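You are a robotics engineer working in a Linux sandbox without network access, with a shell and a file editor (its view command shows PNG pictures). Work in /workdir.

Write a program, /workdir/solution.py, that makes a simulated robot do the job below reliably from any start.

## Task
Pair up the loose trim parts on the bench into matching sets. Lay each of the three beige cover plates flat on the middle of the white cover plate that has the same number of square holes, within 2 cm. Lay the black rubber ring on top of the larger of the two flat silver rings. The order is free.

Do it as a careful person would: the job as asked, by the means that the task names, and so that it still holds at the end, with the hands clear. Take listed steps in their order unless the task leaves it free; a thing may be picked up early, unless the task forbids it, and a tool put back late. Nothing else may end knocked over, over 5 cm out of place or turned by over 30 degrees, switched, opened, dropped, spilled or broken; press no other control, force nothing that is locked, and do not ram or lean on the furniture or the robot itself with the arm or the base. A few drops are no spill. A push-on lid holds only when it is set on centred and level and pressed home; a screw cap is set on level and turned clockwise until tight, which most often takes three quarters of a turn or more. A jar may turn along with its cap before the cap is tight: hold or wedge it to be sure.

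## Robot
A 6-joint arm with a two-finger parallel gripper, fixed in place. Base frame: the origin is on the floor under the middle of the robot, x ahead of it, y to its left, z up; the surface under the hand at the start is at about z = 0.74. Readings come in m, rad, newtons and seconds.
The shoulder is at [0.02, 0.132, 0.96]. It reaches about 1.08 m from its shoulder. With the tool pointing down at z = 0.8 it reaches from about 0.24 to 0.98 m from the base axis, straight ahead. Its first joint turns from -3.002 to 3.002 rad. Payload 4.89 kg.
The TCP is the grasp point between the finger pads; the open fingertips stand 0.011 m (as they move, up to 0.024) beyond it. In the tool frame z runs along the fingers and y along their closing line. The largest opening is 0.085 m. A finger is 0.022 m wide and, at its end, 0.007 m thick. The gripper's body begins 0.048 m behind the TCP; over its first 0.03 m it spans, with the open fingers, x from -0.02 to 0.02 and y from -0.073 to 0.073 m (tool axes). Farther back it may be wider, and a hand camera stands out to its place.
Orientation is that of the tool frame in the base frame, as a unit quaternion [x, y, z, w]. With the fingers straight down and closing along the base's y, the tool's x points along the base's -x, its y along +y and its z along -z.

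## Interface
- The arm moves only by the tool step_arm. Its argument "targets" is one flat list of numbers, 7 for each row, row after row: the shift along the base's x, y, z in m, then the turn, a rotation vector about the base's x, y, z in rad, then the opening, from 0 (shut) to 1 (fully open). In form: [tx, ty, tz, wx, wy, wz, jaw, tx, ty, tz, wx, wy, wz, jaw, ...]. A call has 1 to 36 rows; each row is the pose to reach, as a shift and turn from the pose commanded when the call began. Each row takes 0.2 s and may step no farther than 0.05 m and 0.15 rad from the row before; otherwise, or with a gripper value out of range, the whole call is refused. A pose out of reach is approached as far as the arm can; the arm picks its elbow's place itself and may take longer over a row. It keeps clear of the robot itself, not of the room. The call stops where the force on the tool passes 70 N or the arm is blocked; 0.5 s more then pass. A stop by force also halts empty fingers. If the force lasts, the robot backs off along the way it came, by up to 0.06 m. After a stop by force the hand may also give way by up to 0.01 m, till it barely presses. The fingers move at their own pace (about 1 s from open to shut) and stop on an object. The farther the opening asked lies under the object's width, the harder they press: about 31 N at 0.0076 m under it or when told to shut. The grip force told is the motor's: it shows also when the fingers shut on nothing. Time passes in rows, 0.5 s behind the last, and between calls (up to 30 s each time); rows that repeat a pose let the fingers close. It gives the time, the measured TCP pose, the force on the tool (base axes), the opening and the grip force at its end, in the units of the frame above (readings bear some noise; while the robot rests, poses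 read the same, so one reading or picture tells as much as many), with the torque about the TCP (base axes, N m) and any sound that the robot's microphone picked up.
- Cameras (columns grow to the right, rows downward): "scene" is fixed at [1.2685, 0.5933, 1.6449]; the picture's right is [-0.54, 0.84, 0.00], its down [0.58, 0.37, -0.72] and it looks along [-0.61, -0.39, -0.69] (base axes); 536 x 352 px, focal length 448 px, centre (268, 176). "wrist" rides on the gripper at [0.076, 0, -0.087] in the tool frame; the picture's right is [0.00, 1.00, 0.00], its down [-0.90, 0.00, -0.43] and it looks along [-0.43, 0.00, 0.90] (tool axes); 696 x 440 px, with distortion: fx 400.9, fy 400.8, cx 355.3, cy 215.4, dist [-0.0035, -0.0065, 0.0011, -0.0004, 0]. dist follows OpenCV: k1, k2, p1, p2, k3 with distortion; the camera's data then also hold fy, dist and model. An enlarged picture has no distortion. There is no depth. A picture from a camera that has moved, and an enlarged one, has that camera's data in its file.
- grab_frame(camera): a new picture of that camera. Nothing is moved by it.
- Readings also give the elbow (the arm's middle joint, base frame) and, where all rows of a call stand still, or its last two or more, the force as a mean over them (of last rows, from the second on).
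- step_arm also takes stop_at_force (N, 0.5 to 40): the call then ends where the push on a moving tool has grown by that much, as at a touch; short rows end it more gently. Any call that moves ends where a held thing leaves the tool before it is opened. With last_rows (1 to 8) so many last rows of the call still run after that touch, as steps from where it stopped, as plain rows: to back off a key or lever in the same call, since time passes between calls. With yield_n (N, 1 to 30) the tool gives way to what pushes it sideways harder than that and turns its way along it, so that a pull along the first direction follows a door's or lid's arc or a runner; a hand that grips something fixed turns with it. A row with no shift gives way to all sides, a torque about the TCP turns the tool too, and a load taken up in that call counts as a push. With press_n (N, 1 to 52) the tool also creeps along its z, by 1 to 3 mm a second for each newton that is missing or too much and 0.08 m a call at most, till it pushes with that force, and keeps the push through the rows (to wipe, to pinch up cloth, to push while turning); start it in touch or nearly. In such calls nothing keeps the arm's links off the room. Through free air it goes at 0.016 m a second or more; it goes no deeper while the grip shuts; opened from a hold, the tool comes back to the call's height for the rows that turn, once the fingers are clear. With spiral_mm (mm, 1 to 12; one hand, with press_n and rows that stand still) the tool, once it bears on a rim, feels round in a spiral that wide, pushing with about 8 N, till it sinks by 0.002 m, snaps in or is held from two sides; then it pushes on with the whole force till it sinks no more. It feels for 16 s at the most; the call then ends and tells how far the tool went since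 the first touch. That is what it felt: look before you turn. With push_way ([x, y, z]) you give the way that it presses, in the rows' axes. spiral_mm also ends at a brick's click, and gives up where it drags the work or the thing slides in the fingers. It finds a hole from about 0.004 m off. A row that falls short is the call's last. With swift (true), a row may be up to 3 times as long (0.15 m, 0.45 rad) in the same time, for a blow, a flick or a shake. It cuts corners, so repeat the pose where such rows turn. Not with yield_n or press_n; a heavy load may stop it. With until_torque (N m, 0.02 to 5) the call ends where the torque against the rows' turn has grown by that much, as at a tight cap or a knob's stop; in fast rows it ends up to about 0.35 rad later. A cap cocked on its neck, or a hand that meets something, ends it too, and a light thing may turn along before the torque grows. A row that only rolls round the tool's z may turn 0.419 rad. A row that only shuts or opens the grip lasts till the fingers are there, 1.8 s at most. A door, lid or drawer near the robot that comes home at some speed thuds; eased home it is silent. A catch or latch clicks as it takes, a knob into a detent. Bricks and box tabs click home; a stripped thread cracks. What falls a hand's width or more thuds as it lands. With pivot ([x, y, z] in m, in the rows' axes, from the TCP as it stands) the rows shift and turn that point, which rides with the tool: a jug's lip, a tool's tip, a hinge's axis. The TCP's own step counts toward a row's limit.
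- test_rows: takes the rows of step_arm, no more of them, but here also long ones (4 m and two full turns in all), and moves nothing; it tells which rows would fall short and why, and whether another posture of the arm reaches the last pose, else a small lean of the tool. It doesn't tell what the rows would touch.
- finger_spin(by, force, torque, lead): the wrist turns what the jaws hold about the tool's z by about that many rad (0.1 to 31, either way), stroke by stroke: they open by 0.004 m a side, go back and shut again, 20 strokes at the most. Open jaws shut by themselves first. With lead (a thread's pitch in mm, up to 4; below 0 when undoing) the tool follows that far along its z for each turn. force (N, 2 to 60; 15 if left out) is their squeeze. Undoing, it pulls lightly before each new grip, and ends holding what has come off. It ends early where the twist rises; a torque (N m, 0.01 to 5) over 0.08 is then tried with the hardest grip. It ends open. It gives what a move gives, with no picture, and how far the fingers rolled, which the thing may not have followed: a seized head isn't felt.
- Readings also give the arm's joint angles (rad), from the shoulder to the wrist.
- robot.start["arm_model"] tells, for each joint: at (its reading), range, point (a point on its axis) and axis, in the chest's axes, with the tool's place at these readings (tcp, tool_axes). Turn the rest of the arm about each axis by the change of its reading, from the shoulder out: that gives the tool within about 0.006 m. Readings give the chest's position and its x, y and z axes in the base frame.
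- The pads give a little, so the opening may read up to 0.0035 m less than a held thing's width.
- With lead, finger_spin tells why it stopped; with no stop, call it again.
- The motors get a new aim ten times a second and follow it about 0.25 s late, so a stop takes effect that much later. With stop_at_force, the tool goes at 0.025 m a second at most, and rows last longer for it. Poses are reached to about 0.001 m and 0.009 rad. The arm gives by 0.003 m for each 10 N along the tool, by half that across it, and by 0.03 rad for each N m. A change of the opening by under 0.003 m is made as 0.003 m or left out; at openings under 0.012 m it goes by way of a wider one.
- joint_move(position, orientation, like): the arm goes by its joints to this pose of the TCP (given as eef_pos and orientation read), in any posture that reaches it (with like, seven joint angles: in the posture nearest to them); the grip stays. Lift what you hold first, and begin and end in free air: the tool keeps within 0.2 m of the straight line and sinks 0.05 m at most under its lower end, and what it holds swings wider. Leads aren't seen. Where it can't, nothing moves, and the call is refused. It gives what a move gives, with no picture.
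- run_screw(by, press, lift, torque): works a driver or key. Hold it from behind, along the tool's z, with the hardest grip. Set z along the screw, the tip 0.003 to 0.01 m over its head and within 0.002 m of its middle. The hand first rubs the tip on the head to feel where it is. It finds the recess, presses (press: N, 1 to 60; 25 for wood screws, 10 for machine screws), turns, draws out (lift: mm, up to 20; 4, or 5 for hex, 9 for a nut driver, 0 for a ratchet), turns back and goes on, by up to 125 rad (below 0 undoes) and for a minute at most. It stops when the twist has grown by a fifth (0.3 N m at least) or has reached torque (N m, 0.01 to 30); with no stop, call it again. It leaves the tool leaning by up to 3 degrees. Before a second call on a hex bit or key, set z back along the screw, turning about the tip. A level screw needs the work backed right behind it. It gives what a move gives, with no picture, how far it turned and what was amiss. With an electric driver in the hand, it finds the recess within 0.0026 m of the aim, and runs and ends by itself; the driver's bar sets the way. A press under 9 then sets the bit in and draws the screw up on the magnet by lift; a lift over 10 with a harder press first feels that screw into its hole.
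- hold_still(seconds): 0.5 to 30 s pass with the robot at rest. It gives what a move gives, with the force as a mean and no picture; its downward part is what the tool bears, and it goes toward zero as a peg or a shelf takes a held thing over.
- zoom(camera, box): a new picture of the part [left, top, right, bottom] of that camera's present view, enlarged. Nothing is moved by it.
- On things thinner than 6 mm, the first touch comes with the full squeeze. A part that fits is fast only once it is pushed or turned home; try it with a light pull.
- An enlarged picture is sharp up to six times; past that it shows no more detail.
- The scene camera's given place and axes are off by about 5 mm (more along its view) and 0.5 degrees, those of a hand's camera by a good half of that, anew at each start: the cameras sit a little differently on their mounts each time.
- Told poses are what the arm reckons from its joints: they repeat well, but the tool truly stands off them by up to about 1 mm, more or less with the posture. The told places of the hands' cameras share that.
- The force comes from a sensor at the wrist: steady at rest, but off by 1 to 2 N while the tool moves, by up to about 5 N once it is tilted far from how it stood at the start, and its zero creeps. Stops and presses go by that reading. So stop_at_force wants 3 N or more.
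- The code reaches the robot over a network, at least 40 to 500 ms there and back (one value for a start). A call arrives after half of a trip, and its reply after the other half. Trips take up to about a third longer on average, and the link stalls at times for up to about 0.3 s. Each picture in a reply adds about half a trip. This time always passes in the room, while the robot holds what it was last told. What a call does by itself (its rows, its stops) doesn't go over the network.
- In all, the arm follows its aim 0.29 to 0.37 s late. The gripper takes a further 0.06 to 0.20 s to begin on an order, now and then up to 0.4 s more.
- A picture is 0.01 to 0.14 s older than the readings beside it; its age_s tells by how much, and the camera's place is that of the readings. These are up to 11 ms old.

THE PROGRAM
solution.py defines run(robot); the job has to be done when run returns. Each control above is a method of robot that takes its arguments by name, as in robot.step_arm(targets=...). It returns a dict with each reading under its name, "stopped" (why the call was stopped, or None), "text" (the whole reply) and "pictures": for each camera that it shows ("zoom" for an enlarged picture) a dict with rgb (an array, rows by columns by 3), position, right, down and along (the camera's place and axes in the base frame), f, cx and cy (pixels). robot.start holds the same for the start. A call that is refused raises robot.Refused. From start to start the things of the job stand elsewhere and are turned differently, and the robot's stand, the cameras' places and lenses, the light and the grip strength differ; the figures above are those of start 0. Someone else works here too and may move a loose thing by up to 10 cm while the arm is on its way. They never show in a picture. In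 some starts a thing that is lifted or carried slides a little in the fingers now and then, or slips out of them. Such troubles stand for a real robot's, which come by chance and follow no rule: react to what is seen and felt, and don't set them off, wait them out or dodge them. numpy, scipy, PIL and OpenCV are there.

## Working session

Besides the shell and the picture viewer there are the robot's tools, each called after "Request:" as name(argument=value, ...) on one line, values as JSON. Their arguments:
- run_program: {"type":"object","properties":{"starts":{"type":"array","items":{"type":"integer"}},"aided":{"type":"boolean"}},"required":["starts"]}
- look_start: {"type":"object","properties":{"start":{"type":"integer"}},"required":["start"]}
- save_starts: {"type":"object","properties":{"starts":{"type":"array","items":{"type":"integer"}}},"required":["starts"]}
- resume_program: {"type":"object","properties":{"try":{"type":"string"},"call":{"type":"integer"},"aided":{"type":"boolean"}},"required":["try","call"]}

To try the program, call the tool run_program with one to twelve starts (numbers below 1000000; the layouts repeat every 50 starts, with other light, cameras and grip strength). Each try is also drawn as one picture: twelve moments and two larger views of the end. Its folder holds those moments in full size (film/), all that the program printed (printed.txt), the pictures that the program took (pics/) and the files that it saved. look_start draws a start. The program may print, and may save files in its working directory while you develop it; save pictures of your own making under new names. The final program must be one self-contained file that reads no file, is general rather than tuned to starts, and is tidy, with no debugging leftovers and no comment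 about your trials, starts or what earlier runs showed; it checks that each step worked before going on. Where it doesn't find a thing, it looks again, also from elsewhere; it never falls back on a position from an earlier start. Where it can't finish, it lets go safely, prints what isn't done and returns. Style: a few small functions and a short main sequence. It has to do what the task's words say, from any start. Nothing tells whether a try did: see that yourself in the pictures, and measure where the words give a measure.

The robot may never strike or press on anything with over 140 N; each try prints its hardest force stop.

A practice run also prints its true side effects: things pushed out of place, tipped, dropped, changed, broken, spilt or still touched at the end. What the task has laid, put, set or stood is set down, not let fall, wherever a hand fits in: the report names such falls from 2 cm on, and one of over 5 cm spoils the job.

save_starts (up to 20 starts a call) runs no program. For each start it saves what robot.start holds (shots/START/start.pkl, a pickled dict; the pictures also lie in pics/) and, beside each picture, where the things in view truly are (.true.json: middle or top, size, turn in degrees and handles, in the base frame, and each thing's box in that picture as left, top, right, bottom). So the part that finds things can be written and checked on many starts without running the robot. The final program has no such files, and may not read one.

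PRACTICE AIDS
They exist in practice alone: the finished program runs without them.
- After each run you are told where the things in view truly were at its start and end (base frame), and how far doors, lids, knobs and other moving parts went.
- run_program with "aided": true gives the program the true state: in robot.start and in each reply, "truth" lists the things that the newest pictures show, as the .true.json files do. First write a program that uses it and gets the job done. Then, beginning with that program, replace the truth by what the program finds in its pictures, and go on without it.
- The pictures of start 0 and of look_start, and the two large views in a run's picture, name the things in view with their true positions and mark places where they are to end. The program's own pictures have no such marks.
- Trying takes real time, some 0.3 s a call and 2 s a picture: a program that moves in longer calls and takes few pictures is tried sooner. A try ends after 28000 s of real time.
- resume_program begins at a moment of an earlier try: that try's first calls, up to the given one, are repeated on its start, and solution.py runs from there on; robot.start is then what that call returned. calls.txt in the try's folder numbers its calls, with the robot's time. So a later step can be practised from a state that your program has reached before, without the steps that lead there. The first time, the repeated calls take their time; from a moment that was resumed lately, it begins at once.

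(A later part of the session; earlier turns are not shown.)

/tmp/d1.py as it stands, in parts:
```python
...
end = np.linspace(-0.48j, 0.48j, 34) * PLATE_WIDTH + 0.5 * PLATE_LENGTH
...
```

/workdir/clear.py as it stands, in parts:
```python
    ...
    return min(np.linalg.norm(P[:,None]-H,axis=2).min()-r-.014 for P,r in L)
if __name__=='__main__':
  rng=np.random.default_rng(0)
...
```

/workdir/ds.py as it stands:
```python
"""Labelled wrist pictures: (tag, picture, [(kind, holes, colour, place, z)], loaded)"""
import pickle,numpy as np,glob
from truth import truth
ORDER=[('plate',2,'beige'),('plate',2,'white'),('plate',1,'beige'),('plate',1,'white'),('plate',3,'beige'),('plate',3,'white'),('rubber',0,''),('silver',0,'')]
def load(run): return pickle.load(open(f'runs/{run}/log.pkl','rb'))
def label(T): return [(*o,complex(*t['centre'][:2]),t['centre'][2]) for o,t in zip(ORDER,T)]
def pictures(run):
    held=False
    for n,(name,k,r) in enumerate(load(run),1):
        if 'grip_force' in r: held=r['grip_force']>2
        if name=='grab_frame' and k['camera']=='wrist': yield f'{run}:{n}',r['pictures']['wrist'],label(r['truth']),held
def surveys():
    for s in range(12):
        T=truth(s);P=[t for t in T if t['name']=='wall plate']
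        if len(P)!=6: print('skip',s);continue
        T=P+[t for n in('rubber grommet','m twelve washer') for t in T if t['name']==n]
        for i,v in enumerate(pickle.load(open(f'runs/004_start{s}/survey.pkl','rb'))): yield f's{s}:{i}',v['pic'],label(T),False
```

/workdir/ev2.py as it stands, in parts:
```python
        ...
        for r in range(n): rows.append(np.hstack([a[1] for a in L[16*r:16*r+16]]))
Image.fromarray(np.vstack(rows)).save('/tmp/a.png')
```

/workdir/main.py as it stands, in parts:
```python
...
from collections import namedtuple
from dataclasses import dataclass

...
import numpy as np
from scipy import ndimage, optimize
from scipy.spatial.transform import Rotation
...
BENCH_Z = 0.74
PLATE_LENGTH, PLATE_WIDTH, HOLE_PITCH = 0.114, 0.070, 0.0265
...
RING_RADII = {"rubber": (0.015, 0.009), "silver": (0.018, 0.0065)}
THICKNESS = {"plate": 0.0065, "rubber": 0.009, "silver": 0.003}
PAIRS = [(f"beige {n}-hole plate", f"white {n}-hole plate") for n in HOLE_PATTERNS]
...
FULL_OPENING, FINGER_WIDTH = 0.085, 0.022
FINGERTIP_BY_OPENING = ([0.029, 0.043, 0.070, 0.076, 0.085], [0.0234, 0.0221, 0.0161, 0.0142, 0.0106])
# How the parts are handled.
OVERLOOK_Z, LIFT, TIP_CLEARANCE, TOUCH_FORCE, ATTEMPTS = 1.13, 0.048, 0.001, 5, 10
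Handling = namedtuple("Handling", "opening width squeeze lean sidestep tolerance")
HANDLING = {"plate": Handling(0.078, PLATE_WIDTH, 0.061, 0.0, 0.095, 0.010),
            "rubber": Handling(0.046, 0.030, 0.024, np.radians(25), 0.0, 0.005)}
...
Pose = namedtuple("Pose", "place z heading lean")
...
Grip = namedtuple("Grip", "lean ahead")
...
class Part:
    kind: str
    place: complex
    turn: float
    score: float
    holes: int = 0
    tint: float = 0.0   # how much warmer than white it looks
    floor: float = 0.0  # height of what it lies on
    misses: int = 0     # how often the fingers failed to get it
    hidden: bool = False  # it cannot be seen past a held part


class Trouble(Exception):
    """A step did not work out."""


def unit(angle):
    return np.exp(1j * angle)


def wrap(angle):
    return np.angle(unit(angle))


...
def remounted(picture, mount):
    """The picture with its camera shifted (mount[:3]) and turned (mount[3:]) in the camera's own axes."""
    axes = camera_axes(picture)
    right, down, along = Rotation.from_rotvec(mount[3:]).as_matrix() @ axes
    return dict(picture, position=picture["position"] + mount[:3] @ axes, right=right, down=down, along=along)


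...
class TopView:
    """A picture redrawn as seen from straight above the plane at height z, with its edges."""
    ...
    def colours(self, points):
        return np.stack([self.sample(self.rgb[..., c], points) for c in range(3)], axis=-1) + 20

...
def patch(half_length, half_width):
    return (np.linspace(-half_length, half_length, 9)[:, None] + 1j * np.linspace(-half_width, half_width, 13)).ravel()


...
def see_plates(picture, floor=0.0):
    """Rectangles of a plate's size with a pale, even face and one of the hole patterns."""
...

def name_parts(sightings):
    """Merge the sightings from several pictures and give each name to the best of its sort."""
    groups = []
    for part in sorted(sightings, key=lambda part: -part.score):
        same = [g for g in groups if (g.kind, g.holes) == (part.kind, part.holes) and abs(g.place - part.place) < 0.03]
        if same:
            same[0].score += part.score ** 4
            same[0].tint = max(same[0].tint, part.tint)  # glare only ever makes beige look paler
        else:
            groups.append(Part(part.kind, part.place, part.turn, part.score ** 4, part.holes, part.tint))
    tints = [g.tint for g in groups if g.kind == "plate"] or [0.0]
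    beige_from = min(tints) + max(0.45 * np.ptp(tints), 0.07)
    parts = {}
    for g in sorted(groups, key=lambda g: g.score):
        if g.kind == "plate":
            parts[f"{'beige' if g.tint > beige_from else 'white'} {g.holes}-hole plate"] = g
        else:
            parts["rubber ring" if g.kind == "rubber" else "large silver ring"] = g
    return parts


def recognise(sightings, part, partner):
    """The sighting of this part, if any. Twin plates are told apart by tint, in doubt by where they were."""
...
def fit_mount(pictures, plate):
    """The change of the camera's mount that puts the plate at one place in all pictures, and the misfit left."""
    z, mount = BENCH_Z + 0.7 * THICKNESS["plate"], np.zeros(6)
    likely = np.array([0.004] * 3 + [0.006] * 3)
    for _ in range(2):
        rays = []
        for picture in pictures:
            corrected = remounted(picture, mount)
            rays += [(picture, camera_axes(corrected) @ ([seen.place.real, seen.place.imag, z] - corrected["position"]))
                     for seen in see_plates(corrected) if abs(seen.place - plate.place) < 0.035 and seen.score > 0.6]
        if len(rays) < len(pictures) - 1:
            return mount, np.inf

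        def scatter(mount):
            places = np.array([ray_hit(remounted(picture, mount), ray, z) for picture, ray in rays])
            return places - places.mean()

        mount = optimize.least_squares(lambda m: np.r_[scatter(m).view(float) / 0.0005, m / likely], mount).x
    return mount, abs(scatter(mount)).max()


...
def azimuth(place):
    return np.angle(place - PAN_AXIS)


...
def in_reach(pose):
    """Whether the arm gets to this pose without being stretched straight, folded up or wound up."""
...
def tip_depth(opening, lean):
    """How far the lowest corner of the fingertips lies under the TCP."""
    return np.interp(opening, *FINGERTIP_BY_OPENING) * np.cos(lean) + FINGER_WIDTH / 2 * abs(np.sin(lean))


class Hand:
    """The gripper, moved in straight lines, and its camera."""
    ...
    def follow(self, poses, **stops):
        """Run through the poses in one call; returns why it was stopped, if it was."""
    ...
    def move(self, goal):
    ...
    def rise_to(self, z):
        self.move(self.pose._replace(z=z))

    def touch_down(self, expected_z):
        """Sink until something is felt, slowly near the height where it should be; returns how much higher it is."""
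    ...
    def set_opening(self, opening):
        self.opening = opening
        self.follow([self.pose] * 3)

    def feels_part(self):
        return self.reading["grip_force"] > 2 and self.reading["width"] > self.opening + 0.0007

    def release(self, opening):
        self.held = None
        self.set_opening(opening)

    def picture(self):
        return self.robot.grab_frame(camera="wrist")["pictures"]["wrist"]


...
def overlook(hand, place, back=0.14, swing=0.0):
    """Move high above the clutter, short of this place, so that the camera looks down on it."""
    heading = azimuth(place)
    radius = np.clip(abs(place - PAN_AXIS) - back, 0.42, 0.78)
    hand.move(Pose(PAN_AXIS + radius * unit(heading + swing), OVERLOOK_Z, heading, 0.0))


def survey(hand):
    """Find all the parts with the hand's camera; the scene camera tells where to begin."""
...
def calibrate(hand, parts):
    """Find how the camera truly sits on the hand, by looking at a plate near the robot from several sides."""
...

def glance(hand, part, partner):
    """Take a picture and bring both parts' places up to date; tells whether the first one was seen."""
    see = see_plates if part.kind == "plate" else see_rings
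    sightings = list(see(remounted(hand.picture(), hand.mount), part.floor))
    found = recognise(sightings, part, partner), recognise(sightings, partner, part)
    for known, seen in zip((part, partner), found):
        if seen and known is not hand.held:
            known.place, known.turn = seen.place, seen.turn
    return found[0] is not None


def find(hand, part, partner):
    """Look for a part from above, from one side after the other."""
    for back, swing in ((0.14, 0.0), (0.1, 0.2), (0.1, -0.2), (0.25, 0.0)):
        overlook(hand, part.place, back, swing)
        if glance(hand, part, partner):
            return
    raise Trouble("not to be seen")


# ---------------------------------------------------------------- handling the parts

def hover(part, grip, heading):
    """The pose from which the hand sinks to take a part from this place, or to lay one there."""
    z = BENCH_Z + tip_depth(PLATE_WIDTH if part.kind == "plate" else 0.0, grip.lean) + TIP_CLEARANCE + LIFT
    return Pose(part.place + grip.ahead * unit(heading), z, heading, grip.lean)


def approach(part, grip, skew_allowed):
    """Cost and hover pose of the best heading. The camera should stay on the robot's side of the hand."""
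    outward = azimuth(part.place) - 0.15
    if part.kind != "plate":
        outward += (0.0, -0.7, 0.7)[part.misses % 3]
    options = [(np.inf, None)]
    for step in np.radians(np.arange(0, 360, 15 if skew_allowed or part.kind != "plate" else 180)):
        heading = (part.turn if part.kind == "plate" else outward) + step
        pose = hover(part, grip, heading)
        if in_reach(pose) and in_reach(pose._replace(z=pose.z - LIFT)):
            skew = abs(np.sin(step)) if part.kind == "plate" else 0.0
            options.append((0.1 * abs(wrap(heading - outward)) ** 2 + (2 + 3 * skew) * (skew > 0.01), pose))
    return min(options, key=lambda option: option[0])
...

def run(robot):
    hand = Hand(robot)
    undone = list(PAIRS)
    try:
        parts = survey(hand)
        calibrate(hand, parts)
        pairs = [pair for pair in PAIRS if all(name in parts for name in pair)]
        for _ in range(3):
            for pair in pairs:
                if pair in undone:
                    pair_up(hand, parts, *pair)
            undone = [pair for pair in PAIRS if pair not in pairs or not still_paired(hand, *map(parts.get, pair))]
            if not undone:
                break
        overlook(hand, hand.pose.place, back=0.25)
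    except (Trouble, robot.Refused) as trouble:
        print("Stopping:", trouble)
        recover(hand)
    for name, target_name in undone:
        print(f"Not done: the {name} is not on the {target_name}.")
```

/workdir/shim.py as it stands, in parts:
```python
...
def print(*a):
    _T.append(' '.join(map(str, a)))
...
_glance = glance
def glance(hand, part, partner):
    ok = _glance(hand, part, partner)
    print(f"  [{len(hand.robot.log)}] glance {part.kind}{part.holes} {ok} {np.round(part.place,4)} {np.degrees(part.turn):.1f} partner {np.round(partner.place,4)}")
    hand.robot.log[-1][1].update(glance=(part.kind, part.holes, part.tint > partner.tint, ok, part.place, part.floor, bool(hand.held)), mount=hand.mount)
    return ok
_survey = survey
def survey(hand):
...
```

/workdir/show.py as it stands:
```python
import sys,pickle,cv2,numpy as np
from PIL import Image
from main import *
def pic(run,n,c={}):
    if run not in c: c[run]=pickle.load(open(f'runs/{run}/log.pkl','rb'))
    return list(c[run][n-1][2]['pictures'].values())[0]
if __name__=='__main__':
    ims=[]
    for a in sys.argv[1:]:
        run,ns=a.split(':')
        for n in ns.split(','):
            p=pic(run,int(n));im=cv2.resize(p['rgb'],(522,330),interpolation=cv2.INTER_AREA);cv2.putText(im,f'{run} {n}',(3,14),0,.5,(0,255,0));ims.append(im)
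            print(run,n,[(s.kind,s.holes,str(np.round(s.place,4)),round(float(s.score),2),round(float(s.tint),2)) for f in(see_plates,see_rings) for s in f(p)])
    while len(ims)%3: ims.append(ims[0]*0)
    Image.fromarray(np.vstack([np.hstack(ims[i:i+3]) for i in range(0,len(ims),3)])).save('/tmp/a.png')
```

```bash
cd /workdir && python - <<'E'
s=open('main.py').read()
a=s.index('def glance(hand, part, partner):')
s=s[:a]+'''def glance(hand, part, partner):
    """Take a picture and bring both parts' places up to date; returns the picture if it shows the first one."""
    picture = remounted(hand.picture(), hand.mount)
    sightings = list((see_plates if part.kind == "plate" else see_rings)(picture, part.floor))
    found = recognise(sightings, part, partner), recognise(sightings, partner, part)
    for known, seen in zip((part, partner), found):
        if seen and known is not hand.held:
            if abs(seen.place - known.place) > MOVED:
                known.misses, known.hidden = 0, False
            known.place, known.turn = seen.place, seen.turn
    return picture if found[0] else None


def find(hand, part, partner):
    """Look for a part from above, from one side after the other; returns the picture that shows it."""
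    for back, swing in ((0.14, 0.0), (0.1, 0.2), (0.1, -0.2), (0.25, 0.0)):
        overlook(hand, part.place, back, swing)
        picture = glance(hand, part, partner)
        if picture:
            return picture
    raise Trouble("not to be seen")


# ---------------------------------------------------------------- handling the parts

def hover(part, grip, heading):
    """The pose from which the hand sinks to take a part from this place, or to lay one there."""
    z = BENCH_Z + tip_depth(PLATE_WIDTH if part.kind == "plate" else 0.0, grip.lean) + TIP_CLEARANCE + LIFT
    return Pose(part.place + grip.ahead * unit(heading), z, heading, grip.lean)


def approach(part, grip, skew_allowed):
    """Cost and hover pose of the best heading. The camera should stay on the robot's side of the hand."""
    outward = azimuth(part.place) - 0.15
    if part.kind != "plate":
        outward += (0.0, -0.7, 0.7)[part.misses % 3]
    options = [(np.inf, None)]
    for step in np.radians(np.arange(0, 360, 15 if skew_allowed or part.kind != "plate" else 180)):
        heading = (part.turn if part.kind == "plate" else outward) + step
        pose = hover(part, grip, heading)
        if in_reach(pose) and in_reach(pose._replace(z=pose.z - LIFT)):
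            skew = abs(np.sin(step)) if part.kind == "plate" else 0.0
            options.append((0.1 * abs(wrap(heading - outward)) ** 2 + (2 + 3 * skew) * (skew > 0.01), pose))
    return min(options, key=lambda option: option[0])


def choose_grip(part, target):
    """The plainest grip that reaches both places; a plate may be held nearer to one end."""
    handling = HANDLING[part.kind]
    options = []
    for lean in np.radians(np.arange(-35, 41, 5)):
        pads = np.interp(handling.width, *FINGERTIP_BY_OPENING) * np.sin(lean) - 0.3 * FINGER_WIDTH * np.sign(lean)
        for shift in np.linspace(-0.03, 0.03, 5) if part.kind == "plate" else [0.0]:
            grip = Grip(lean, shift - pads)
            cost = 6 * abs(lean - handling.lean) + 1000 * shift ** 2
            options.append((cost + approach(part, grip, False)[0] + approach(target, grip, True)[0], grip))
    cost, grip = min(options, key=lambda option: option[0])
    if cost == np.inf:
        raise Trouble("out of the arm's reach")
    return grip


def floor_under(part, parts):
    """The height of whatever lies under the middle of the part."""
    under = [other for other in parts if other is not part and other.kind != "rubber" and other.covers(part.place)]
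    return max((other.floor + THICKNESS[other.kind] for other in under), default=0.0)


def hover_over(hand, part, target):
    """Get right above the part, following it if it has been moved; returns the grip to take."""
    settled = False
    for _ in range(5):
        grip, place, turn = choose_grip(part, target), part.place, part.turn
        hand.opening = min(HANDLING[part.kind].opening + 0.003 * part.misses, FULL_OPENING)
        hand.move(approach(part, grip, False)[1])
        if settled:
            return grip
        glance(hand, part, target) or find(hand, part, target)
        settled = abs(part.place - place) < MOVED and abs(np.sin(part.turn - turn)) < 0.1
    raise Trouble("it does not stay in its place")


def slide_clear(hand, plate, parts):
    """Slide a plate with the shut fingertips to where the fingers have more room, but not out to the bench's edge."""
    others = np.array([other.place for other in parts if other is not plate])
    borders = spatial.ConvexHull([(other.home.real, other.home.imag) for other in parts]).equations

    def crowding(way):
        goal = plate.place + way
        outside = max(0.0, *(borders @ [goal.real, goal.imag, 1]))
        return 2 * outside - min(abs(others - goal).min(), 0.15) - min(abs(others - goal + way / 2).min(), 0.15)

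    above = hand.pose
    ways = [way for way in 0.05 * unit(np.radians(np.arange(0, 360, 15)))
            if in_reach(above._replace(place=above.place + way))]
    way = min(ways, key=crowding, default=0)
    hand.set_opening(0.0)
    hand.touch_down(BENCH_Z + plate.floor + THICKNESS["plate"] + tip_depth(0.0, above.lean))
    start = hand.pose
    hand.follow([start._replace(place=start.place + share * way) for share in np.linspace(0, 1, 11)], press_n=TOUCH_FORCE)
    hand.rise_to(above.z)


def pick(hand, part, grip):
    """Feel for the bench beside the part, close the fingers just above what it lies on, and lift it."""
    handling, above = HANDLING[part.kind], hand.pose
    higher = hand.touch_down(BENCH_Z + part.floor + tip_depth(hand.reading["width"], grip.lean))
    if higher < 0.6 * THICKNESS[part.kind]:
        floor = part.floor + (max(higher, 0.0) if part.floor else higher)
        hand.rise_to(BENCH_Z + floor + TIP_CLEARANCE + tip_depth(handling.width, grip.lean))
        hand.set_opening(handling.squeeze)
    if not hand.feels_part() or hand.reading["width"] > handling.width + 0.003:
        part.misses += 1
        raise Trouble("the fingers did not get round it")
    hand.held, part.laid = part, False
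    hand.move(above)


def set_down(hand, part, grip, above, floor):
    """Lower the held part from this pose until it rests, let go and rise; tells whether it met the floor expected."""
    hand.move(above)
    higher = hand.touch_down(above.z - LIFT + floor)
    part.place, part.turn, part.floor = above.place - grip.ahead * unit(above.heading), above.heading, floor
    hand.release(HANDLING[part.kind].opening)
    hand.move(above)
    return higher > -0.004


def sight_target(hand, part, target, grip, middle):
    """Carry the part to just beside its target, where the camera sees past it; tells whether it is in view."""
    above = approach(target, grip, True)[1]
    sidestep = HANDLING[part.kind].sidestep * 1j * unit(above.heading)
    for place in sorted({above.place + sidestep, above.place - sidestep}, key=lambda place: abs(place - middle)):
        if in_reach(above._replace(place=place)):
            hand.move(above._replace(place=place))
            return glance(hand, target, part) is not None
    return False


def transfer(hand, part, target, parts):
    """Take the part and lay it on the target."""
    part.floor = floor_under(part, parts)
    grip = hover_over(hand, part, target)
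    part.floor = floor_under(part, parts)
    if part.kind == "plate" and part.misses % 2:
        part.misses += 1
        return slide_clear(hand, part, parts)
    pick(hand, part, grip)
    source, expected = hand.pose, target.place
    in_view = sight_target(hand, part, target, grip, np.mean([other.home for other in parts]))
    above = approach(target, grip, True)[1]
    if above and (in_view or target.hidden):
        part.laid = set_down(hand, part, grip, above, THICKNESS[target.kind])
    else:
        set_down(hand, part, grip, approach(replace(part, place=part.home), grip, True)[1] or source, 0.0)
        find(hand, target, part)
        target.hidden = abs(target.place - expected) < MOVED


def is_paired(hand, part, target, parts):
    """Look from above whether the part lies on the middle of its target."""
    picture = find(hand, part, target)
    centred = part.laid and abs(part.place - target.place) < HANDLING[part.kind].tolerance
    return centred and not (part.kind == "plate" and white_sticks_out(picture, part, parts))


def recover(hand):
    """Set down whatever is held, open the fingers and get clear of the bench."""
    try:
        if hand.held:
            hand.touch_down(BENCH_Z + tip_depth(hand.reading["width"], hand.pose.lean))
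    except Trouble as trouble:
        print("While setting down:", trouble)
    hand.release(min(hand.reading["width"] + 0.008, FULL_OPENING) if hand.feels_part() else hand.opening)
    hand.follow([hand.pose._replace(z=max(hand.pose.z, min(hand.pose.z + 0.045, BENCH_Z + 0.075)))] * 2)


def pair_up(hand, parts, name, target_name):
    """Work on one pair until it is seen to be right; tells whether it was so already."""
    part, target = parts[name], parts[target_name]
    for attempt in range(ATTEMPTS):
        try:
            if is_paired(hand, part, target, parts.values()):
                return attempt == 0
            transfer(hand, part, target, parts.values())
        except Trouble as trouble:
            print(f"The {name}: {trouble}.")
            recover(hand)
    return False


def run(robot):
    hand, confirmed = Hand(robot), []
    try:
        parts = survey(hand)
        calibrate(hand, parts)
        pairs = [pair for pair in PAIRS if all(name in parts for name in pair)]
        for _ in range(ROUNDS):
            confirmed = [pair for pair in pairs if pair_up(hand, parts, *pair)]
            if confirmed == pairs:
                break
    except (Trouble, robot.Refused) as trouble:
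        print("Stopping:", trouble)
        recover(hand)
    for name, target_name in PAIRS:
        if (name, target_name) not in confirmed:
            print(f"Not done: the {name} was not seen to stay on the {target_name}.")
'''
s=s.replace("from dataclasses import dataclass","from dataclasses import dataclass, replace").replace("import ndimage, optimize","import ndimage, optimize, spatial")
s=s.replace("OVERLOOK_Z, LIFT, TIP_CLEARANCE, TOUCH_FORCE, ATTEMPTS = 1.13, 0.048, 0.001, 5, 10\n","OVERLOOK_Z, LIFT, TIP_CLEARANCE, TOUCH_FORCE, MOVED = 1.13, 0.048, 0.001, 5, 0.015\nATTEMPTS, ROUNDS = 12, 4\n")
a=s.index("    tint: float = 0.0");b=s.index("class Trouble")
s=s[:a]+'''    tint: float = 0.0     # how much warmer than white it looks
    home: complex = 0j    # where it was found
    floor: float = 0.0    # the height of what it lies on
    misses: int = 0       # how often the fingers failed to get it where it lies
    hidden: bool = False  # it is in its place, but cannot be seen past a held part
    laid: bool = False    # it was set down on its target

    def covers(self, places, margin=0.0):
        offset = (places - self.place) / unit(self.turn)
        if self.kind == "plate":
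            return (abs(offset.real) < PLATE_LENGTH / 2 + margin) & (abs(offset.imag) < PLATE_WIDTH / 2 + margin)
        return abs(offset) < RING_RADII[self.kind][0] + RING_RADII["rubber"][1] + margin


'''+s[b:]
s=s.replace("groups.append(Part(part.kind, part.place, part.turn, part.score ** 4, part.holes, part.tint))","groups.append(replace(part, score=part.score ** 4, home=part.place))")
s=s.replace('''def name_parts(sightings):''','''def white_sticks_out(picture, plate, parts):
    """Whether white shows close round this beige plate where no part is known to lie."""
    view = TopView(picture, BENCH_Z + THICKNESS["plate"], 0.002)
    beige = np.median(view.colours(plate.place + patch(0.05, 0.03) * unit(plate.turn)), axis=0)
    grid = plate.place + 0.002 * (np.arange(-45, 46)[:, None] + 1j * np.arange(-45, 46)).ravel()
    rim = grid[plate.covers(grid, 0.016) & ~np.any([part.covers(grid, 0.010) for part in parts], axis=0)]
    return np.mean((view.colours(rim) > 0.92 * beige).all(axis=1)) > 0.08


def name_parts(sightings):''')
s=s.replace('''    heading = azimuth(place)
    radius = np.clip''','''    heading, hand.opening = azimuth(place), FULL_OPENING
    radius = np.clip''')
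s=s.replace("""                     for seen in see_plates(corrected) if abs(seen.place - plate.place) < 0.035 and seen.score > 0.6]""","""                     for seen in sorted(see_plates(corrected), key=lambda seen: abs(seen.place - plate.place))[:1]
                     if abs(seen.place - plate.place) < 0.03]""")
open('main.py','w').write(s)
t=open('shim.py').read()
t=t.replace("ok = _glance(hand, part, partner)","pic = _glance(hand, part, partner); ok = pic is not None").replace("    return ok\n","    return pic\n")
t=t.replace("def run(robot):","""_sc = slide_clear
def slide_clear(hand, p, *a):
    print('slide', p.holes); return _sc(hand, p, *a)
_sd = set_down
def set_down(hand, p, grip, above, floor):
    if not floor: print('put back', p.kind, p.holes)
    ok = _sd(hand, p, grip, above, floor)
    if not ok: print('nothing under', p.kind, p.holes)
    return ok
_ws = white_sticks_out
def white_sticks_out(pic, p, parts):
    r = _ws(pic, p, parts)
    if r: print('sticks out', p.holes)
    return r
def run(robot):""")
open('shim.py','w').write(t)
E
cat main.py shim.py > solution.py; python -c "import solution"; wc -l main.py
```

```text
617 main.py
```

Request:
run_program(starts=[0,5,17,10,20,31], aided=true)

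```text
start 0: the program ran to its end; ended at 682 s after 388 calls; force stops 0; side effects: none; picture: runs/008_start0/film.png
truly, at the start (base frame, m): wall plate middle [0.646, -0.447, 0.743], turned 0.0 degrees; wall plate middle [0.687, 0.146, 0.743], turned -58.0 degrees; wall plate middle [0.647, -0.02, 0.743], turned 10.0 degrees; wall plate middle [0.663, 0.609, 0.743], turned -163.0 degrees; wall plate middle [0.657, 0.403, 0.743], turned -10.0 degrees; wall plate middle [0.869, -0.093, 0.743], turned -153.0 degrees; rubber grommet middle [0.858, 0.135, 0.745], turned 120.0 degrees; m twelve washer middle [0.755, 0.412, 0.741], turned 37.0 degrees; white test lead middle [0.851, 0.374, 0.743]; m six washer middle [0.84, 0.064, 0.741], turned -90.0 degrees; green test lead middle [0.921, 0.374, 0.743]; white lead first plug middle [0.872, 0.498, 0.746], turned 0.0 degrees
truly, at the end (base frame, m): wall plate middle [0.686, 0.144, 0.75], turned 122.0 degrees; wall plate middle [0.687, 0.146, 0.743], turned -57.0 degrees; wall plate middle [0.663, 0.61, 0.75], turned -163.0 degrees; wall plate middle [0.663, 0.609, 0.743], turned -163.0 degrees; wall plate middle [0.869, -0.095, 0.75], turned -153.0 degrees; wall plate middle [0.869, -0.093, 0.743], turned -153.0 degrees; rubber grommet middle [0.772, 0.407, 0.748], turned 140.0 degrees; m twelve washer middle [0.772, 0.408, 0.741], turned 41.0 degrees
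truly, parts that move: white lead second plug latch tab turns from 0 (shut) to 7 (open) degrees: -0 at the start, -0 to -0 on the way, -0 at the end; insert press handle slides from 0 (shut) to 62 (open) mm: -0 at the start, -0 to -0 on the way, -0 at the end; insert press power switch turns from -24 (shut) to 24 (open) degrees: -24 at the start, -24 to -24 on the way, -24 at the end; cable tester test button slides from 0 (shut) to 3 (open) mm: -0 at the start, -0 to -0 on the way, -0 at the end; green lead first plug latch tab turns from 0 (shut) to 7 (open) degrees: -0 at the start, -0 to -0 on the way, -0 at the end; cable tester power switch turns from -24 (shut) to 24 (open) degrees: -24 at the start, -24 to -24 on the way, -24 at the end

start 5: the program ran to its end; ended at 370 s after 190 calls; force stops 0; side effects: none; picture: runs/008_start5/film.png
truly, at the start (base frame, m): wall plate middle [0.839, -0.504, 0.743], turned 0.0 degrees; wall plate middle [0.67, 0.007, 0.743], turned -169.0 degrees; wall plate middle [0.743, -0.13, 0.743], turned 10.0 degrees; wall plate middle [0.699, 0.423, 0.743], turned 58.0 degrees; wall plate middle [0.815, 0.06, 0.743], turned -10.0 degrees; wall plate middle [0.696, -0.328, 0.743], turned -55.0 degrees; rubber grommet middle [0.923, 0.029, 0.744], turned -175.0 degrees; m twelve washer middle [0.668, 0.164, 0.741], turned 68.0 degrees
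truly, at the end (base frame, m): wall plate middle [0.669, 0.007, 0.75], turned 12.0 degrees; wall plate middle [0.67, 0.007, 0.743], turned -169.0 degrees; wall plate middle [0.699, 0.424, 0.75], turned 58.0 degrees; wall plate middle [0.699, 0.423, 0.743], turned 58.0 degrees; wall plate middle [0.696, -0.329, 0.75], turned -54.0 degrees; wall plate middle [0.696, -0.328, 0.743], turned -55.0 degrees; rubber grommet middle [0.667, 0.163, 0.748], turned -162.0 degrees; m twelve washer middle [0.668, 0.164, 0.741], turned 68.0 degrees
truly, parts that move: insert press handle slides from 0 (shut) to 62 (open) mm: -0 at the start, -0 to -0 on the way, -0 at the end; insert press power switch turns from -24 (shut) to 24 (open) degrees: -24 at the start, -24 to -24 on the way, -24 at the end

start 17: the program ran to its end; ended at 237 s after 120 calls; force stops 0; side effects: none; picture: runs/008_start17/film.png
truly, at the start (base frame, m): wall plate middle [0.854, -0.43, 0.743], turned 0.0 degrees; wall plate middle [0.805, 0.083, 0.743], turned -94.0 degrees; wall plate middle [0.973, -0.093, 0.743], turned 10.0 degrees; wall plate middle [0.79, 0.638, 0.743], turned 122.0 degrees; wall plate middle [0.994, 0.178, 0.743], turned -10.0 degrees; wall plate middle [0.87, -0.276, 0.743], turned 60.0 degrees; rubber grommet middle [0.93, -0.185, 0.744], turned 82.0 degrees; m twelve washer middle [0.92, 0.114, 0.741], turned 48.0 degrees
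truly, at the end (base frame, m): wall plate middle [0.805, 0.083, 0.75], turned 86.0 degrees; wall plate middle [0.805, 0.083, 0.743], turned -94.0 degrees; wall plate middle [0.791, 0.639, 0.75], turned 121.0 degrees; wall plate middle [0.79, 0.638, 0.743], turned 122.0 degrees; wall plate middle [0.871, -0.276, 0.75], turned -120.0 degrees; wall plate middle [0.87, -0.276, 0.743], turned 60.0 degrees; rubber grommet middle [0.92, 0.114, 0.748], turned 100.0 degrees; m twelve washer middle [0.92, 0.114, 0.741], turned 48.0 degrees
truly, parts that move: insert press handle slides from 0 (shut) to 62 (open) mm: -0 at the start, -0 to -0 on the way, -0 at the end; insert press power switch turns from -24 (shut) to 24 (open) degrees: -24 at the start, -24 to -24 on the way, -24 at the end; white lead first plug latch tab turns from 0 (shut) to 7 (open) degrees: -0 at the start, -0 to -0 on the way, -0 at the end; green lead second plug latch tab turns from 0 (shut) to 7 (open) degrees: -0 at the start, -0 to -0 on the way, -0 at the end

start 10: the program ran to its end; ended at 296 s after 135 calls; force stops 0; side effects: none; picture: runs/008_start10/film.png
truly, at the start (base frame, m): wall plate middle [0.823, -0.575, 0.743], turned 0.0 degrees; wall plate middle [0.772, 0.094, 0.743], turned -46.0 degrees; wall plate middle [0.85, -0.065, 0.743], turned 10.0 degrees; wall plate middle [0.756, 0.557, 0.743], turned 123.0 degrees; wall plate middle [0.748, 0.236, 0.743], turned -10.0 degrees; wall plate middle [0.835, -0.209, 0.743], turned -105.0 degrees; rubber grommet middle [0.973, -0.13, 0.745], turned 72.0 degrees; m twelve washer middle [1.022, 0.281, 0.741], turned 62.0 degrees
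truly, at the end (base frame, m): wall plate middle [0.772, 0.095, 0.75], turned 134.0 degrees; wall plate middle [0.772, 0.094, 0.743], turned -45.0 degrees; wall plate middle [0.756, 0.555, 0.75], turned 123.0 degrees; wall plate middle [0.756, 0.557, 0.743], turned 123.0 degrees; wall plate middle [0.834, -0.209, 0.75], turned -105.0 degrees; wall plate middle [0.835, -0.209, 0.743], turned -105.0 degrees; rubber grommet middle [1.02, 0.281, 0.748], turned 96.0 degrees; m twelve washer middle [1.022, 0.281, 0.741], turned 62.0 degrees; insert press handle middle [1.203, 0.14, 0.957], slid to -0.0 (shut 0.0, open 0.062)
truly, parts that move: insert press power switch turns from -24 (shut) to 24 (open) degrees: -24 at the start, -24 to -24 on the way, -24 at the end; insert press handle slides from 0 (shut) to 62 (open) mm: -0 at the start, -0 to -0 on the way, -0 at the end; cable tester test button slides from 0 (shut) to 3 (open) mm: -0 at the start, -0 to -0 on the way, -0 at the end; label printer print button slides from 0 (shut) to 3 (open) mm: -0 at the start, -0 to -0 on the way, -0 at the end

start 20: the program ran to its end; ended at 481 s after 333 calls; force stops 0; side effects: none; picture: runs/008_start20/film.png
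truly, at the start (base frame, m): wall plate middle [0.038, -0.808, 0.743], turned -45.0 degrees; wall plate middle [0.511, -0.349, 0.743], turned 69.0 degrees; wall plate middle [0.4, -0.286, 0.743], turned -35.0 degrees; wall plate middle [0.734, 0.051, 0.743], turned -162.0 degrees; wall plate middle [0.513, -0.119, 0.743], turned -55.0 degrees; wall plate middle [0.192, -0.48, 0.743], turned 80.0 degrees; rubber grommet middle [0.412, -0.435, 0.745], turned -105.0 degrees; m twelve washer middle [0.83, -0.442, 0.741], turned 108.0 degrees; lithium cell middle [0.317, -0.699, 0.749], turned -128.0 degrees; keystone jack middle [0.245, -0.768, 0.755], turned -143.0 degrees; keystone jack middle [0.224, -0.791, 0.755], turned -152.0 degrees; lithium cell middle [0.348, -0.73, 0.749], turned -133.0 degrees; keystone jack middle [0.28, -0.806, 0.755], turned -153.0 degrees; keystone jack middle [0.256, -0.828, 0.755], turned -142.0 degrees; jacks bin middle [0.251, -0.831, 0.762], turned -135.0 degrees; lithium cell middle [0.379, -0.761, 0.749], turned -138.0 degrees
truly, at the end (base frame, m): wall plate middle [0.511, -0.349, 0.75], turned 68.0 degrees; wall plate middle [0.511, -0.349, 0.743], turned 69.0 degrees; wall plate middle [0.737, 0.05, 0.75], turned 18.0 degrees; wall plate middle [0.734, 0.051, 0.743], turned -162.0 degrees; wall plate middle [0.194, -0.481, 0.75], turned -100.0 degrees; wall plate middle [0.192, -0.48, 0.743], turned 80.0 degrees; rubber grommet middle [0.829, -0.441, 0.748], turned -84.0 degrees; m twelve washer middle [0.829, -0.442, 0.741], turned 108.0 degrees; insert press handle middle [0.773, -0.575, 0.957], slid to -0.0 (shut 0.0, open 0.062); insert press power switch middle [0.676, -0.574, 0.795], turned to -24.0 degrees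 (shut -24.0, open 24.0); insert press middle [0.778, -0.58, 0.885], turned -135.0 degrees; green test lead middle [0.845, -0.245, 0.743]; white test lead middle [0.796, -0.195, 0.743]; m six washer middle [0.553, -0.51, 0.741], turned -135.0 degrees
truly, parts that move: insert press handle slides from 0 (shut) to 62 (open) mm: -0 at the start, -0 to -0 on the way, -0 at the end; white lead first plug latch tab turns from 0 (shut) to 7 (open) degrees: -0 at the start, -0 to -0 on the way, -0 at the end; green lead second plug latch tab turns from 0 (shut) to 7 (open) degrees: -0 at the start, -0 to -0 on the way, -0 at the end; cable tester power switch turns from -24 (shut) to 24 (open) degrees: -24 at the start, -24 to -24 on the way, -24 at the end; white lead second plug latch tab turns from 0 (shut) to 7 (open) degrees: -0 at the start, -0 to -0 on the way, -0 at the end; cable tester test button slides from 0 (shut) to 3 (open) mm: -0 at the start, -0 to -0 on the way, -0 at the end; insert press power switch turns from -24 (shut) to 24 (open) degrees: -24 at the start, -24 to -24 on the way, -24 at the end; cell tester test button slides from 0 (shut) to 3 (open) mm: -0 at the start, -0 to -0 on the way, -0 at the end

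start 31: the program ran to its end; ended at 238 s after 119 calls; force stops 0; side effects: none; picture: runs/008_start31/film.png
truly, at the start (base frame, m): wall plate middle [0.759, -0.312, 0.743], turned 0.0 degrees; wall plate middle [0.715, 0.178, 0.743], turned -109.0 degrees; wall plate middle [0.912, 0.002, 0.743], turned 10.0 degrees; wall plate middle [0.829, 0.421, 0.743], turned 24.0 degrees; wall plate middle [0.712, 0.355, 0.743], turned -10.0 degrees; wall plate middle [0.721, -0.124, 0.743], turned 45.0 degrees; rubber grommet middle [0.993, -0.094, 0.744], turned -94.0 degrees; m twelve washer middle [1.074, -0.04, 0.741], turned 76.0 degrees
truly, at the end (base frame, m): wall plate middle [0.716, 0.178, 0.75], turned 70.0 degrees; wall plate middle [0.715, 0.178, 0.743], turned -109.0 degrees; wall plate middle [0.83, 0.42, 0.75], turned 24.0 degrees; wall plate middle [0.829, 0.421, 0.743], turned 24.0 degrees; wall plate middle [0.721, -0.124, 0.75], turned -134.0 degrees; wall plate middle [0.721, -0.124, 0.743], turned 45.0 degrees; rubber grommet middle [1.074, -0.037, 0.747], turned -91.0 degrees; m twelve washer middle [1.075, -0.038, 0.741], turned 76.0 degrees; m six washer middle [1.027, 0.03, 0.741], turned -90.0 degrees; insert press handle middle [1.203, 0.14, 0.957], slid to -0.0 (shut 0.0, open 0.062)
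truly, parts that move: insert press handle slides from 0 (shut) to 62 (open) mm: -0 at the start, -0 to -0 on the way, -0 at the end; insert press power switch turns from -24 (shut) to 24 (open) degrees: -24 at the start, -24 to -24 on the way, -24 at the end
```

```bash
cd /workdir && python rep.py 008 | cut -c1-260 | sed 's/np.float64//g'
```

```text
== 008_start0 calls 388 t=682 ['6 [-5.3  0.9 -8.7] [0.22 0.16 0.15] 0.41'] parts 8
     2 x The beige 1-hole plate: it slipped out of the fingers.
     7 x The beige 1-hole plate: the fingers did not get round it.
     7 x slide 1
     12 x The beige 3-hole plate: not to be seen.
     1 x The beige 3-hole plate: the fingers did not get round it.
     1 x slide 3
     end mm [1.0, 2.2, 2.0, 1.0] z [0.75, 0.75, 0.75, 0.748] tilt [0, 0, 0, 0] glance err med 1.6 worst [(3.1, 293), (3.3, 342)] missed [156, 158, 160, 162, 166, 168, 170, 172, 176, 178, 180, 182, 186, 188, 190, 192, 196, 198, 200, 202, 206, 208, 210, 212, 216
     moved 66 step_arm ('plate', 3, 'beige') (0.658+0.403j) (0.679+0.383j) hand [0.59 0.4  0.77] [0.62 0.36 0.78]
     moved 75 step_arm ('plate', 1, 'beige') (0.622+0.37j) (0.615+0.374j) hand [0.62 0.37 0.76] [0.62 0.37 0.77]
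     moved 85 step_arm ('plate', 3, 'beige') (0.681+0.383j) (0.713+0.351j) hand [0.62 0.37 0.78] [0.65 0.34 0.78]
     moved 85 step_arm ('silver', 0, '') (0.755+0.412j) (0.772+0.408j) hand [0.62 0.37 0.78] [0.65 0.34 0.78]
     moved 102 step_arm ('plate', 3, 'beige') (0.713+0.351j) (0.713+0.318j) hand [0.65 0.34 0.78] [0.65 0.29 0.78]
     moved 119 step_arm ('plate', 3, 'beige') (0.714+0.318j) (0.756+0.308j) hand [0.65 0.29 0.78] [0.7  0.28 0.78]
     moved 136 step_arm ('plate', 3, 'beige') (0.756+0.308j) (0.798+0.309j) hand [0.7  0.28 0.78] [0.75 0.28 0.78]
     moved 307 step_arm ('plate', 3, 'beige') (0.798+0.31j) (0.836+0.289j) hand [0.75 0.28 0.78] [0.79 0.26 0.78]
== 008_start5 calls 190 t=370 ['6 [ 0.7 -2.3  1.5] [-0.25  0.12 -0.35] 0.28'] parts 8
     4 x The beige 2-hole plate: the fingers did not get round it.
     4 x slide 2
     1 x The beige 3-hole plate: it slipped out of the fingers.
     end mm [1.0, 1.0, 1.0, 1.4] z [0.75, 0.75, 0.75, 0.748] tilt [0, 0, 0, 0] glance err med 0.9 worst [(2.8, 182), (3.4, 190)] missed [64, 74, 85, 95]
== 008_start10 calls 135 t=295 ['6 [-4.   4.9 -7. ] [ 0.02 -0.    0.23] 0.29'] parts 8
     1 x put back plate 1
     end mm [2.0, 1.0, 1.0, 2.0] z [0.75, 0.75, 0.75, 0.748] tilt [0, 0, 0, 0] glance err med 1.1 worst [(4.2, 97), (4.5, 112)] missed [(37, 'H'), (54, 'H')]
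== 008_start17 calls 120 t=236 ['6 [-0.   2.6 -7.2] [ 0.06 -0.18  0.21] 0.52'] parts 8
     1 x put back plate 1
     end mm [1.4, 0.0, 1.0, 0.0] z [0.75, 0.75, 0.75, 0.748] tilt [0, 0, 0, 0] glance err med 1.75 worst [(3.3, 43), (3.6, 120)] missed []
== 008_start20 calls 333 t=481 ['4 [0.5 2.  0.3] [-0.1   0.05  0.28] 0.23'] parts 8
     1 x The beige 1-hole plate: the fingers did not get round it.
     47 x The rubber ring: out of the arm's reach.
     1 x Not done: the rubber ring was not seen to stay on the large silver ring.
     end mm [3.2, 0.0, 2.2, 1.0] z [0.75, 0.75, 0.75, 0.748] tilt [0, 0, 0, 0] glance err med 3.5 worst [(5.9, 293), (6.2, 285)] missed [113, 135, 179, 185, 233, 251, 257, 305]
     moved 42 step_arm ('plate', 1, 'beige') (0.4-0.286j) (0.353-0.328j) hand [ 0.4  -0.29  0.8 ] [ 0.4  -0.29  0.76]
== 008_start31 calls 119 t=238 ['6 [-2.1  2.1 -0.1] [-0.16  0.    0.02] 0.18'] parts 8
     end mm [1.4, 1.0, 0.0, 1.4] z [0.75, 0.75, 0.75, 0.747] tilt [0, 0, 0, 0] glance err med 1.2 worst [(2.9, 111), (5.4, 96)] missed [64]
```

```bash
cd /workdir && grep -v "t=" runs/008_start20/trace.txt | sed -n '/rubber0/,$p' | head -14 | cut -c1-120; echo; grep -v "t=" runs/008_start5/trace.txt | sed -n '/plate2/,$p' | head -24| cut -c1-120; grep "stopped in row" runs/008_start5/trace.txt | sed -n 3,12p | cut -c1-80; echo; grep -v "t=" runs/008_start17/trace.txt | sed -n 10,18p| cut -c1-120; python show.py 008_start0:61,80,156,158 008_start5:54,64,74,85 008_start10:37,54 008_start20:113,135 | cut -c1-200
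```

```text
  [98] glance rubber0 True (0.4157-0.4366j) 0.0 partner (0.8298-0.4429j)
  [100] glance rubber0 True (0.415-0.4372j) 0.0 partner (0.8298-0.4429j)
  grip lean 25 ahead -0.003 floor 0.0
  [107] glance silver0 True (0.8316-0.4424j) 0.0 partner (0.8279-0.4399j)
  [113] glance rubber0 False (0.8316-0.4424j) -38.4 partner (1.026-0.5664j)
  [115] glance rubber0 True (0.8312-0.4437j) 0.0 partner (1.0235-0.5696j)
The rubber ring: out of the arm's reach.
  [119] glance rubber0 True (0.8269-0.4426j) 0.0 partner (1.0235-0.5696j)
The rubber ring: out of the arm's reach.
  [123] glance rubber0 True (0.8337-0.4382j) 0.0 partner (1.0235-0.5696j)
The rubber ring: out of the arm's reach.
  [127] glance rubber0 True (0.8331-0.4378j) 0.0 partner (1.0235-0.5696j)
The rubber ring: out of the arm's reach.
  [131] glance rubber0 True (0.8334-0.4379j) 0.0 partner (1.0235-0.5696j)

  [45] glance plate2 True (0.8388-0.5037j) 90.0 partner (0.6741+0.0078j)
  [47] glance plate2 True (0.8385-0.5032j) 90.0 partner (0.6741+0.0078j)
  grip lean 5 ahead -0.010 floor 0.0
The beige 2-hole plate: the fingers did not get round it.
  [53] glance plate2 True (0.8392-0.5044j) 90.0 partner (0.6741+0.0078j)
  [55] glance plate2 True (0.8374-0.5049j) 90.0 partner (0.6741+0.0078j)
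slide 2
  [62] glance plate2 True (0.8516-0.4555j) 90.0 partner (0.6741+0.0078j)
  [64] glance plate2 False (0.8516-0.4555j) 90.0 partner (0.6741+0.0078j)
  [66] glance plate2 True (0.8509-0.4563j) 90.0 partner (0.6741+0.0078j)
  grip lean 0 ahead -0.015 floor 0.0
The beige 2-hole plate: the fingers did not get round it.
  [72] glance plate2 True (0.851-0.4563j) 90.3 partner (0.6741+0.0078j)
  [74] glance plate2 False (0.851-0.4563j) 90.3 partner (0.6741+0.0078j)
  [76] glance plate2 True (0.8507-0.4558j) 90.0 partner (0.6741+0.0078j)
slide 2
  [83] glance plate2 True (0.8511-0.4068j) 90.0 partner (0.6741+0.0078j)
  [85] glance plate2 False (0.8511-0.4068j) 90.0 partner (0.6741+0.0078j)
  [87] glance plate2 True (0.8522-0.4067j) 90.0 partner (0.6741+0.0078j)
  grip lean 0 ahead 0.000 floor 0.0
The beige 2-hole plate: the fingers did not get round it.
  [93] glance plate2 True (0.8513-0.4057j) 90.0 partner (0.6741+0.0078j)
  [95] glance plate2 False (0.8513-0.4057j) 90.0 partner (0.6741+0.0078j)
  [97] glance plate2 True (0.852-0.4056j) 90.0 partner (0.6741+0.0078j)
  [49] t=99.6 [ 0.8387 -0.4945  0.7611] w=0.0779 g=0.1 F=[-0.4, 0.0, 0.9] stoppe
  [58] t=115.9 [ 0.8378 -0.4956  0.7715] w=0.0 g=28.6 F=[0.3, -0.5, 1.1] stopped
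  [68] t=136.8 [ 0.8514 -0.4413  0.7985] w=0.0779 g=0.1 F=[-1.7, 1.3, 3.9] stopp
  [79] t=159.3 [ 0.8511 -0.4414  0.771 ] w=0.0 g=31.4 F=[-0.1, -0.2, 0.7] stoppe
  [89] t=180.9 [ 0.8526 -0.4067  0.7742] w=0.0785 g=0.5 F=[-0.1, 0.0, 0.6] stopp
  [100] t=203.2 [ 0.8527 -0.4058  0.771 ] w=0.0 g=28.2 F=[0.1, -0.2, 0.9] stoppe
  [108] t=218.2 [ 0.8637 -0.3583  0.799 ] w=0.0779 g=0.2 F=[-0.9, -0.3, 1.1] sto
  [117] t=234.2 [ 0.8632 -0.3587  0.771 ] w=0.0 g=30.0 F=[0.3, -0.5, 0.4] stoppe
  [125] t=251.5 [ 0.8761 -0.3114  0.7543] w=0.0779 g=0.2 F=[-0.2, -0.2, 0.7] sto
  [132] t=264.6 [0.6688 0.0064 0.7641] w=0.07 g=38.1 F=[0.3, 0.3, 0.6] stopped i

  [28] glance plate1 True (0.9749-0.0941j) 100.0 partner (0.7912+0.6338j)
  [30] glance plate1 True (0.9743-0.0937j) 99.7 partner (0.7912+0.6338j)
  grip lean 15 ahead 0.002 floor 0.0
  [37] glance plate1 True (0.7916+0.6385j) 31.6 partner (0.8425+0.5546j)
put back plate 1
  [43] glance plate1 True (0.7933+0.6382j) 31.9 partner (0.9711-0.0984j)
  [45] glance plate1 True (0.9732-0.0991j) 100.1 partner (0.7933+0.6382j)
  [47] glance plate1 True (0.9725-0.0987j) 99.6 partner (0.7933+0.6382j)
  grip lean 15 ahead -0.013 floor 0.0Traceback (most recent call last):
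  File "/workdir/show.py", line 12, in <module>
    p=pic(run,int(n));im=cv2.resize(p['rgb'],(522,330),interpolation=cv2.INTER_AREA);cv2.putText(im,f'{run} {n}',(3,14),0,.5,(0,255,0));ims.append(im)
  File "/workdir/show.py", line 6, in pic
    return list(c[run][n-1][2]['pictures'].values())[0]
           ~~~~~~~~~~~~~~~~~~~~~~~~~~~~~~~~~~~~~~~~~^^^
IndexError: list index out of range
```

```bash
cd /workdir && cat > show.py <<'E'
import sys,pickle,cv2,numpy as np
from PIL import Image
from main import *
def pic(run,n,c={}):
    if run not in c: c.clear();c[run]=pickle.load(open(f'runs/{run}/log.pkl','rb'))
    while c[run][n-1][0]!='grab_frame': n-=1
    k,r=c[run][n-1][1:];p=list(r['pictures'].values())[0]
    return n,remounted(p,k.get('mount',np.zeros(6))),k.get('glance',[0]*6)[5]
if __name__=='__main__':
    ims=[]
    for a in sys.argv[1:]:
        run,ns=a.split(':')
        for n in ns.split(','):
            n,p,fl=pic(run,int(n));im=cv2.resize(p['rgb'],(464,293),interpolation=cv2.INTER_AREA);cv2.putText(im,f'{run} {n}',(3,14),0,.5,(0,255,0));ims.append(im)
            print(run,n,[f'{s.kind}{s.holes} {np.round(s.place,3)} s{s.score:.2f} t{s.tint:.2f}' for f in(see_plates,see_rings) for s in f(p,fl)])
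    while len(ims)%3: ims.append(ims[0]*0)
    Image.fromarray(np.vstack([np.hstack(ims[i:i+3]) for i in range(0,len(ims),3)])).save('/tmp/a.png')
E
python show.py 008_start0:56,61,80,156 008_start5:55,64,85 008_start10:37,54 008_start20:113,135 008_start31:64| cut -c1-240
```

```text
008_start0 54 ['plate1 (0.589+0.397j) s0.67 t0.29']
008_start0 60 ['plate1 (0.588+0.397j) s0.73 t0.19', 'plate3 (0.658+0.4j) s0.64 t0.16', 'plate1 (0.663+0.606j) s0.85 t0.00', 'plate2 (0.685+0.143j) s0.92 t0.00', 'rubber0 (0.859+0.13j) s0.82 t0.00', 'silver0 (0.756+0.409j) s0.94 t0.00']
008_start0 79 ['plate1 (0.614+0.372j) s0.71 t0.19', 'plate1 (0.66+0.603j) s0.60 t0.00', 'plate3 (0.677+0.38j) s0.58 t0.17', 'plate2 (0.683+0.146j) s0.92 t0.00', 'rubber0 (0.854+0.134j) s0.82 t0.00', 'silver0 (0.752+0.409j) s0.91 t0.00']
008_start0 156 ['plate1 (0.664+0.608j) s0.80 t0.00', 'plate2 (0.687+0.144j) s0.89 t0.23', 'plate1 (0.748+0.278j) s0.76 t0.23', 'rubber0 (0.86+0.133j) s0.81 t0.00', 'silver0 (0.774+0.407j) s0.95 t0.00']
008_start5 55 ['plate2 (0.837-0.505j) s0.85 t0.29']
008_start5 64 []
008_start5 85 []
008_start10 37 []
008_start10 54 []
008_start20 113 ['plate1 (1.048-0.463j) s0.50 t0.09', 'silver0 (1.026-0.566j) s0.78 t0.00']
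008_start20 135 ['plate1 (1.05-0.463j) s0.50 t0.09']
008_start31 64 []
```

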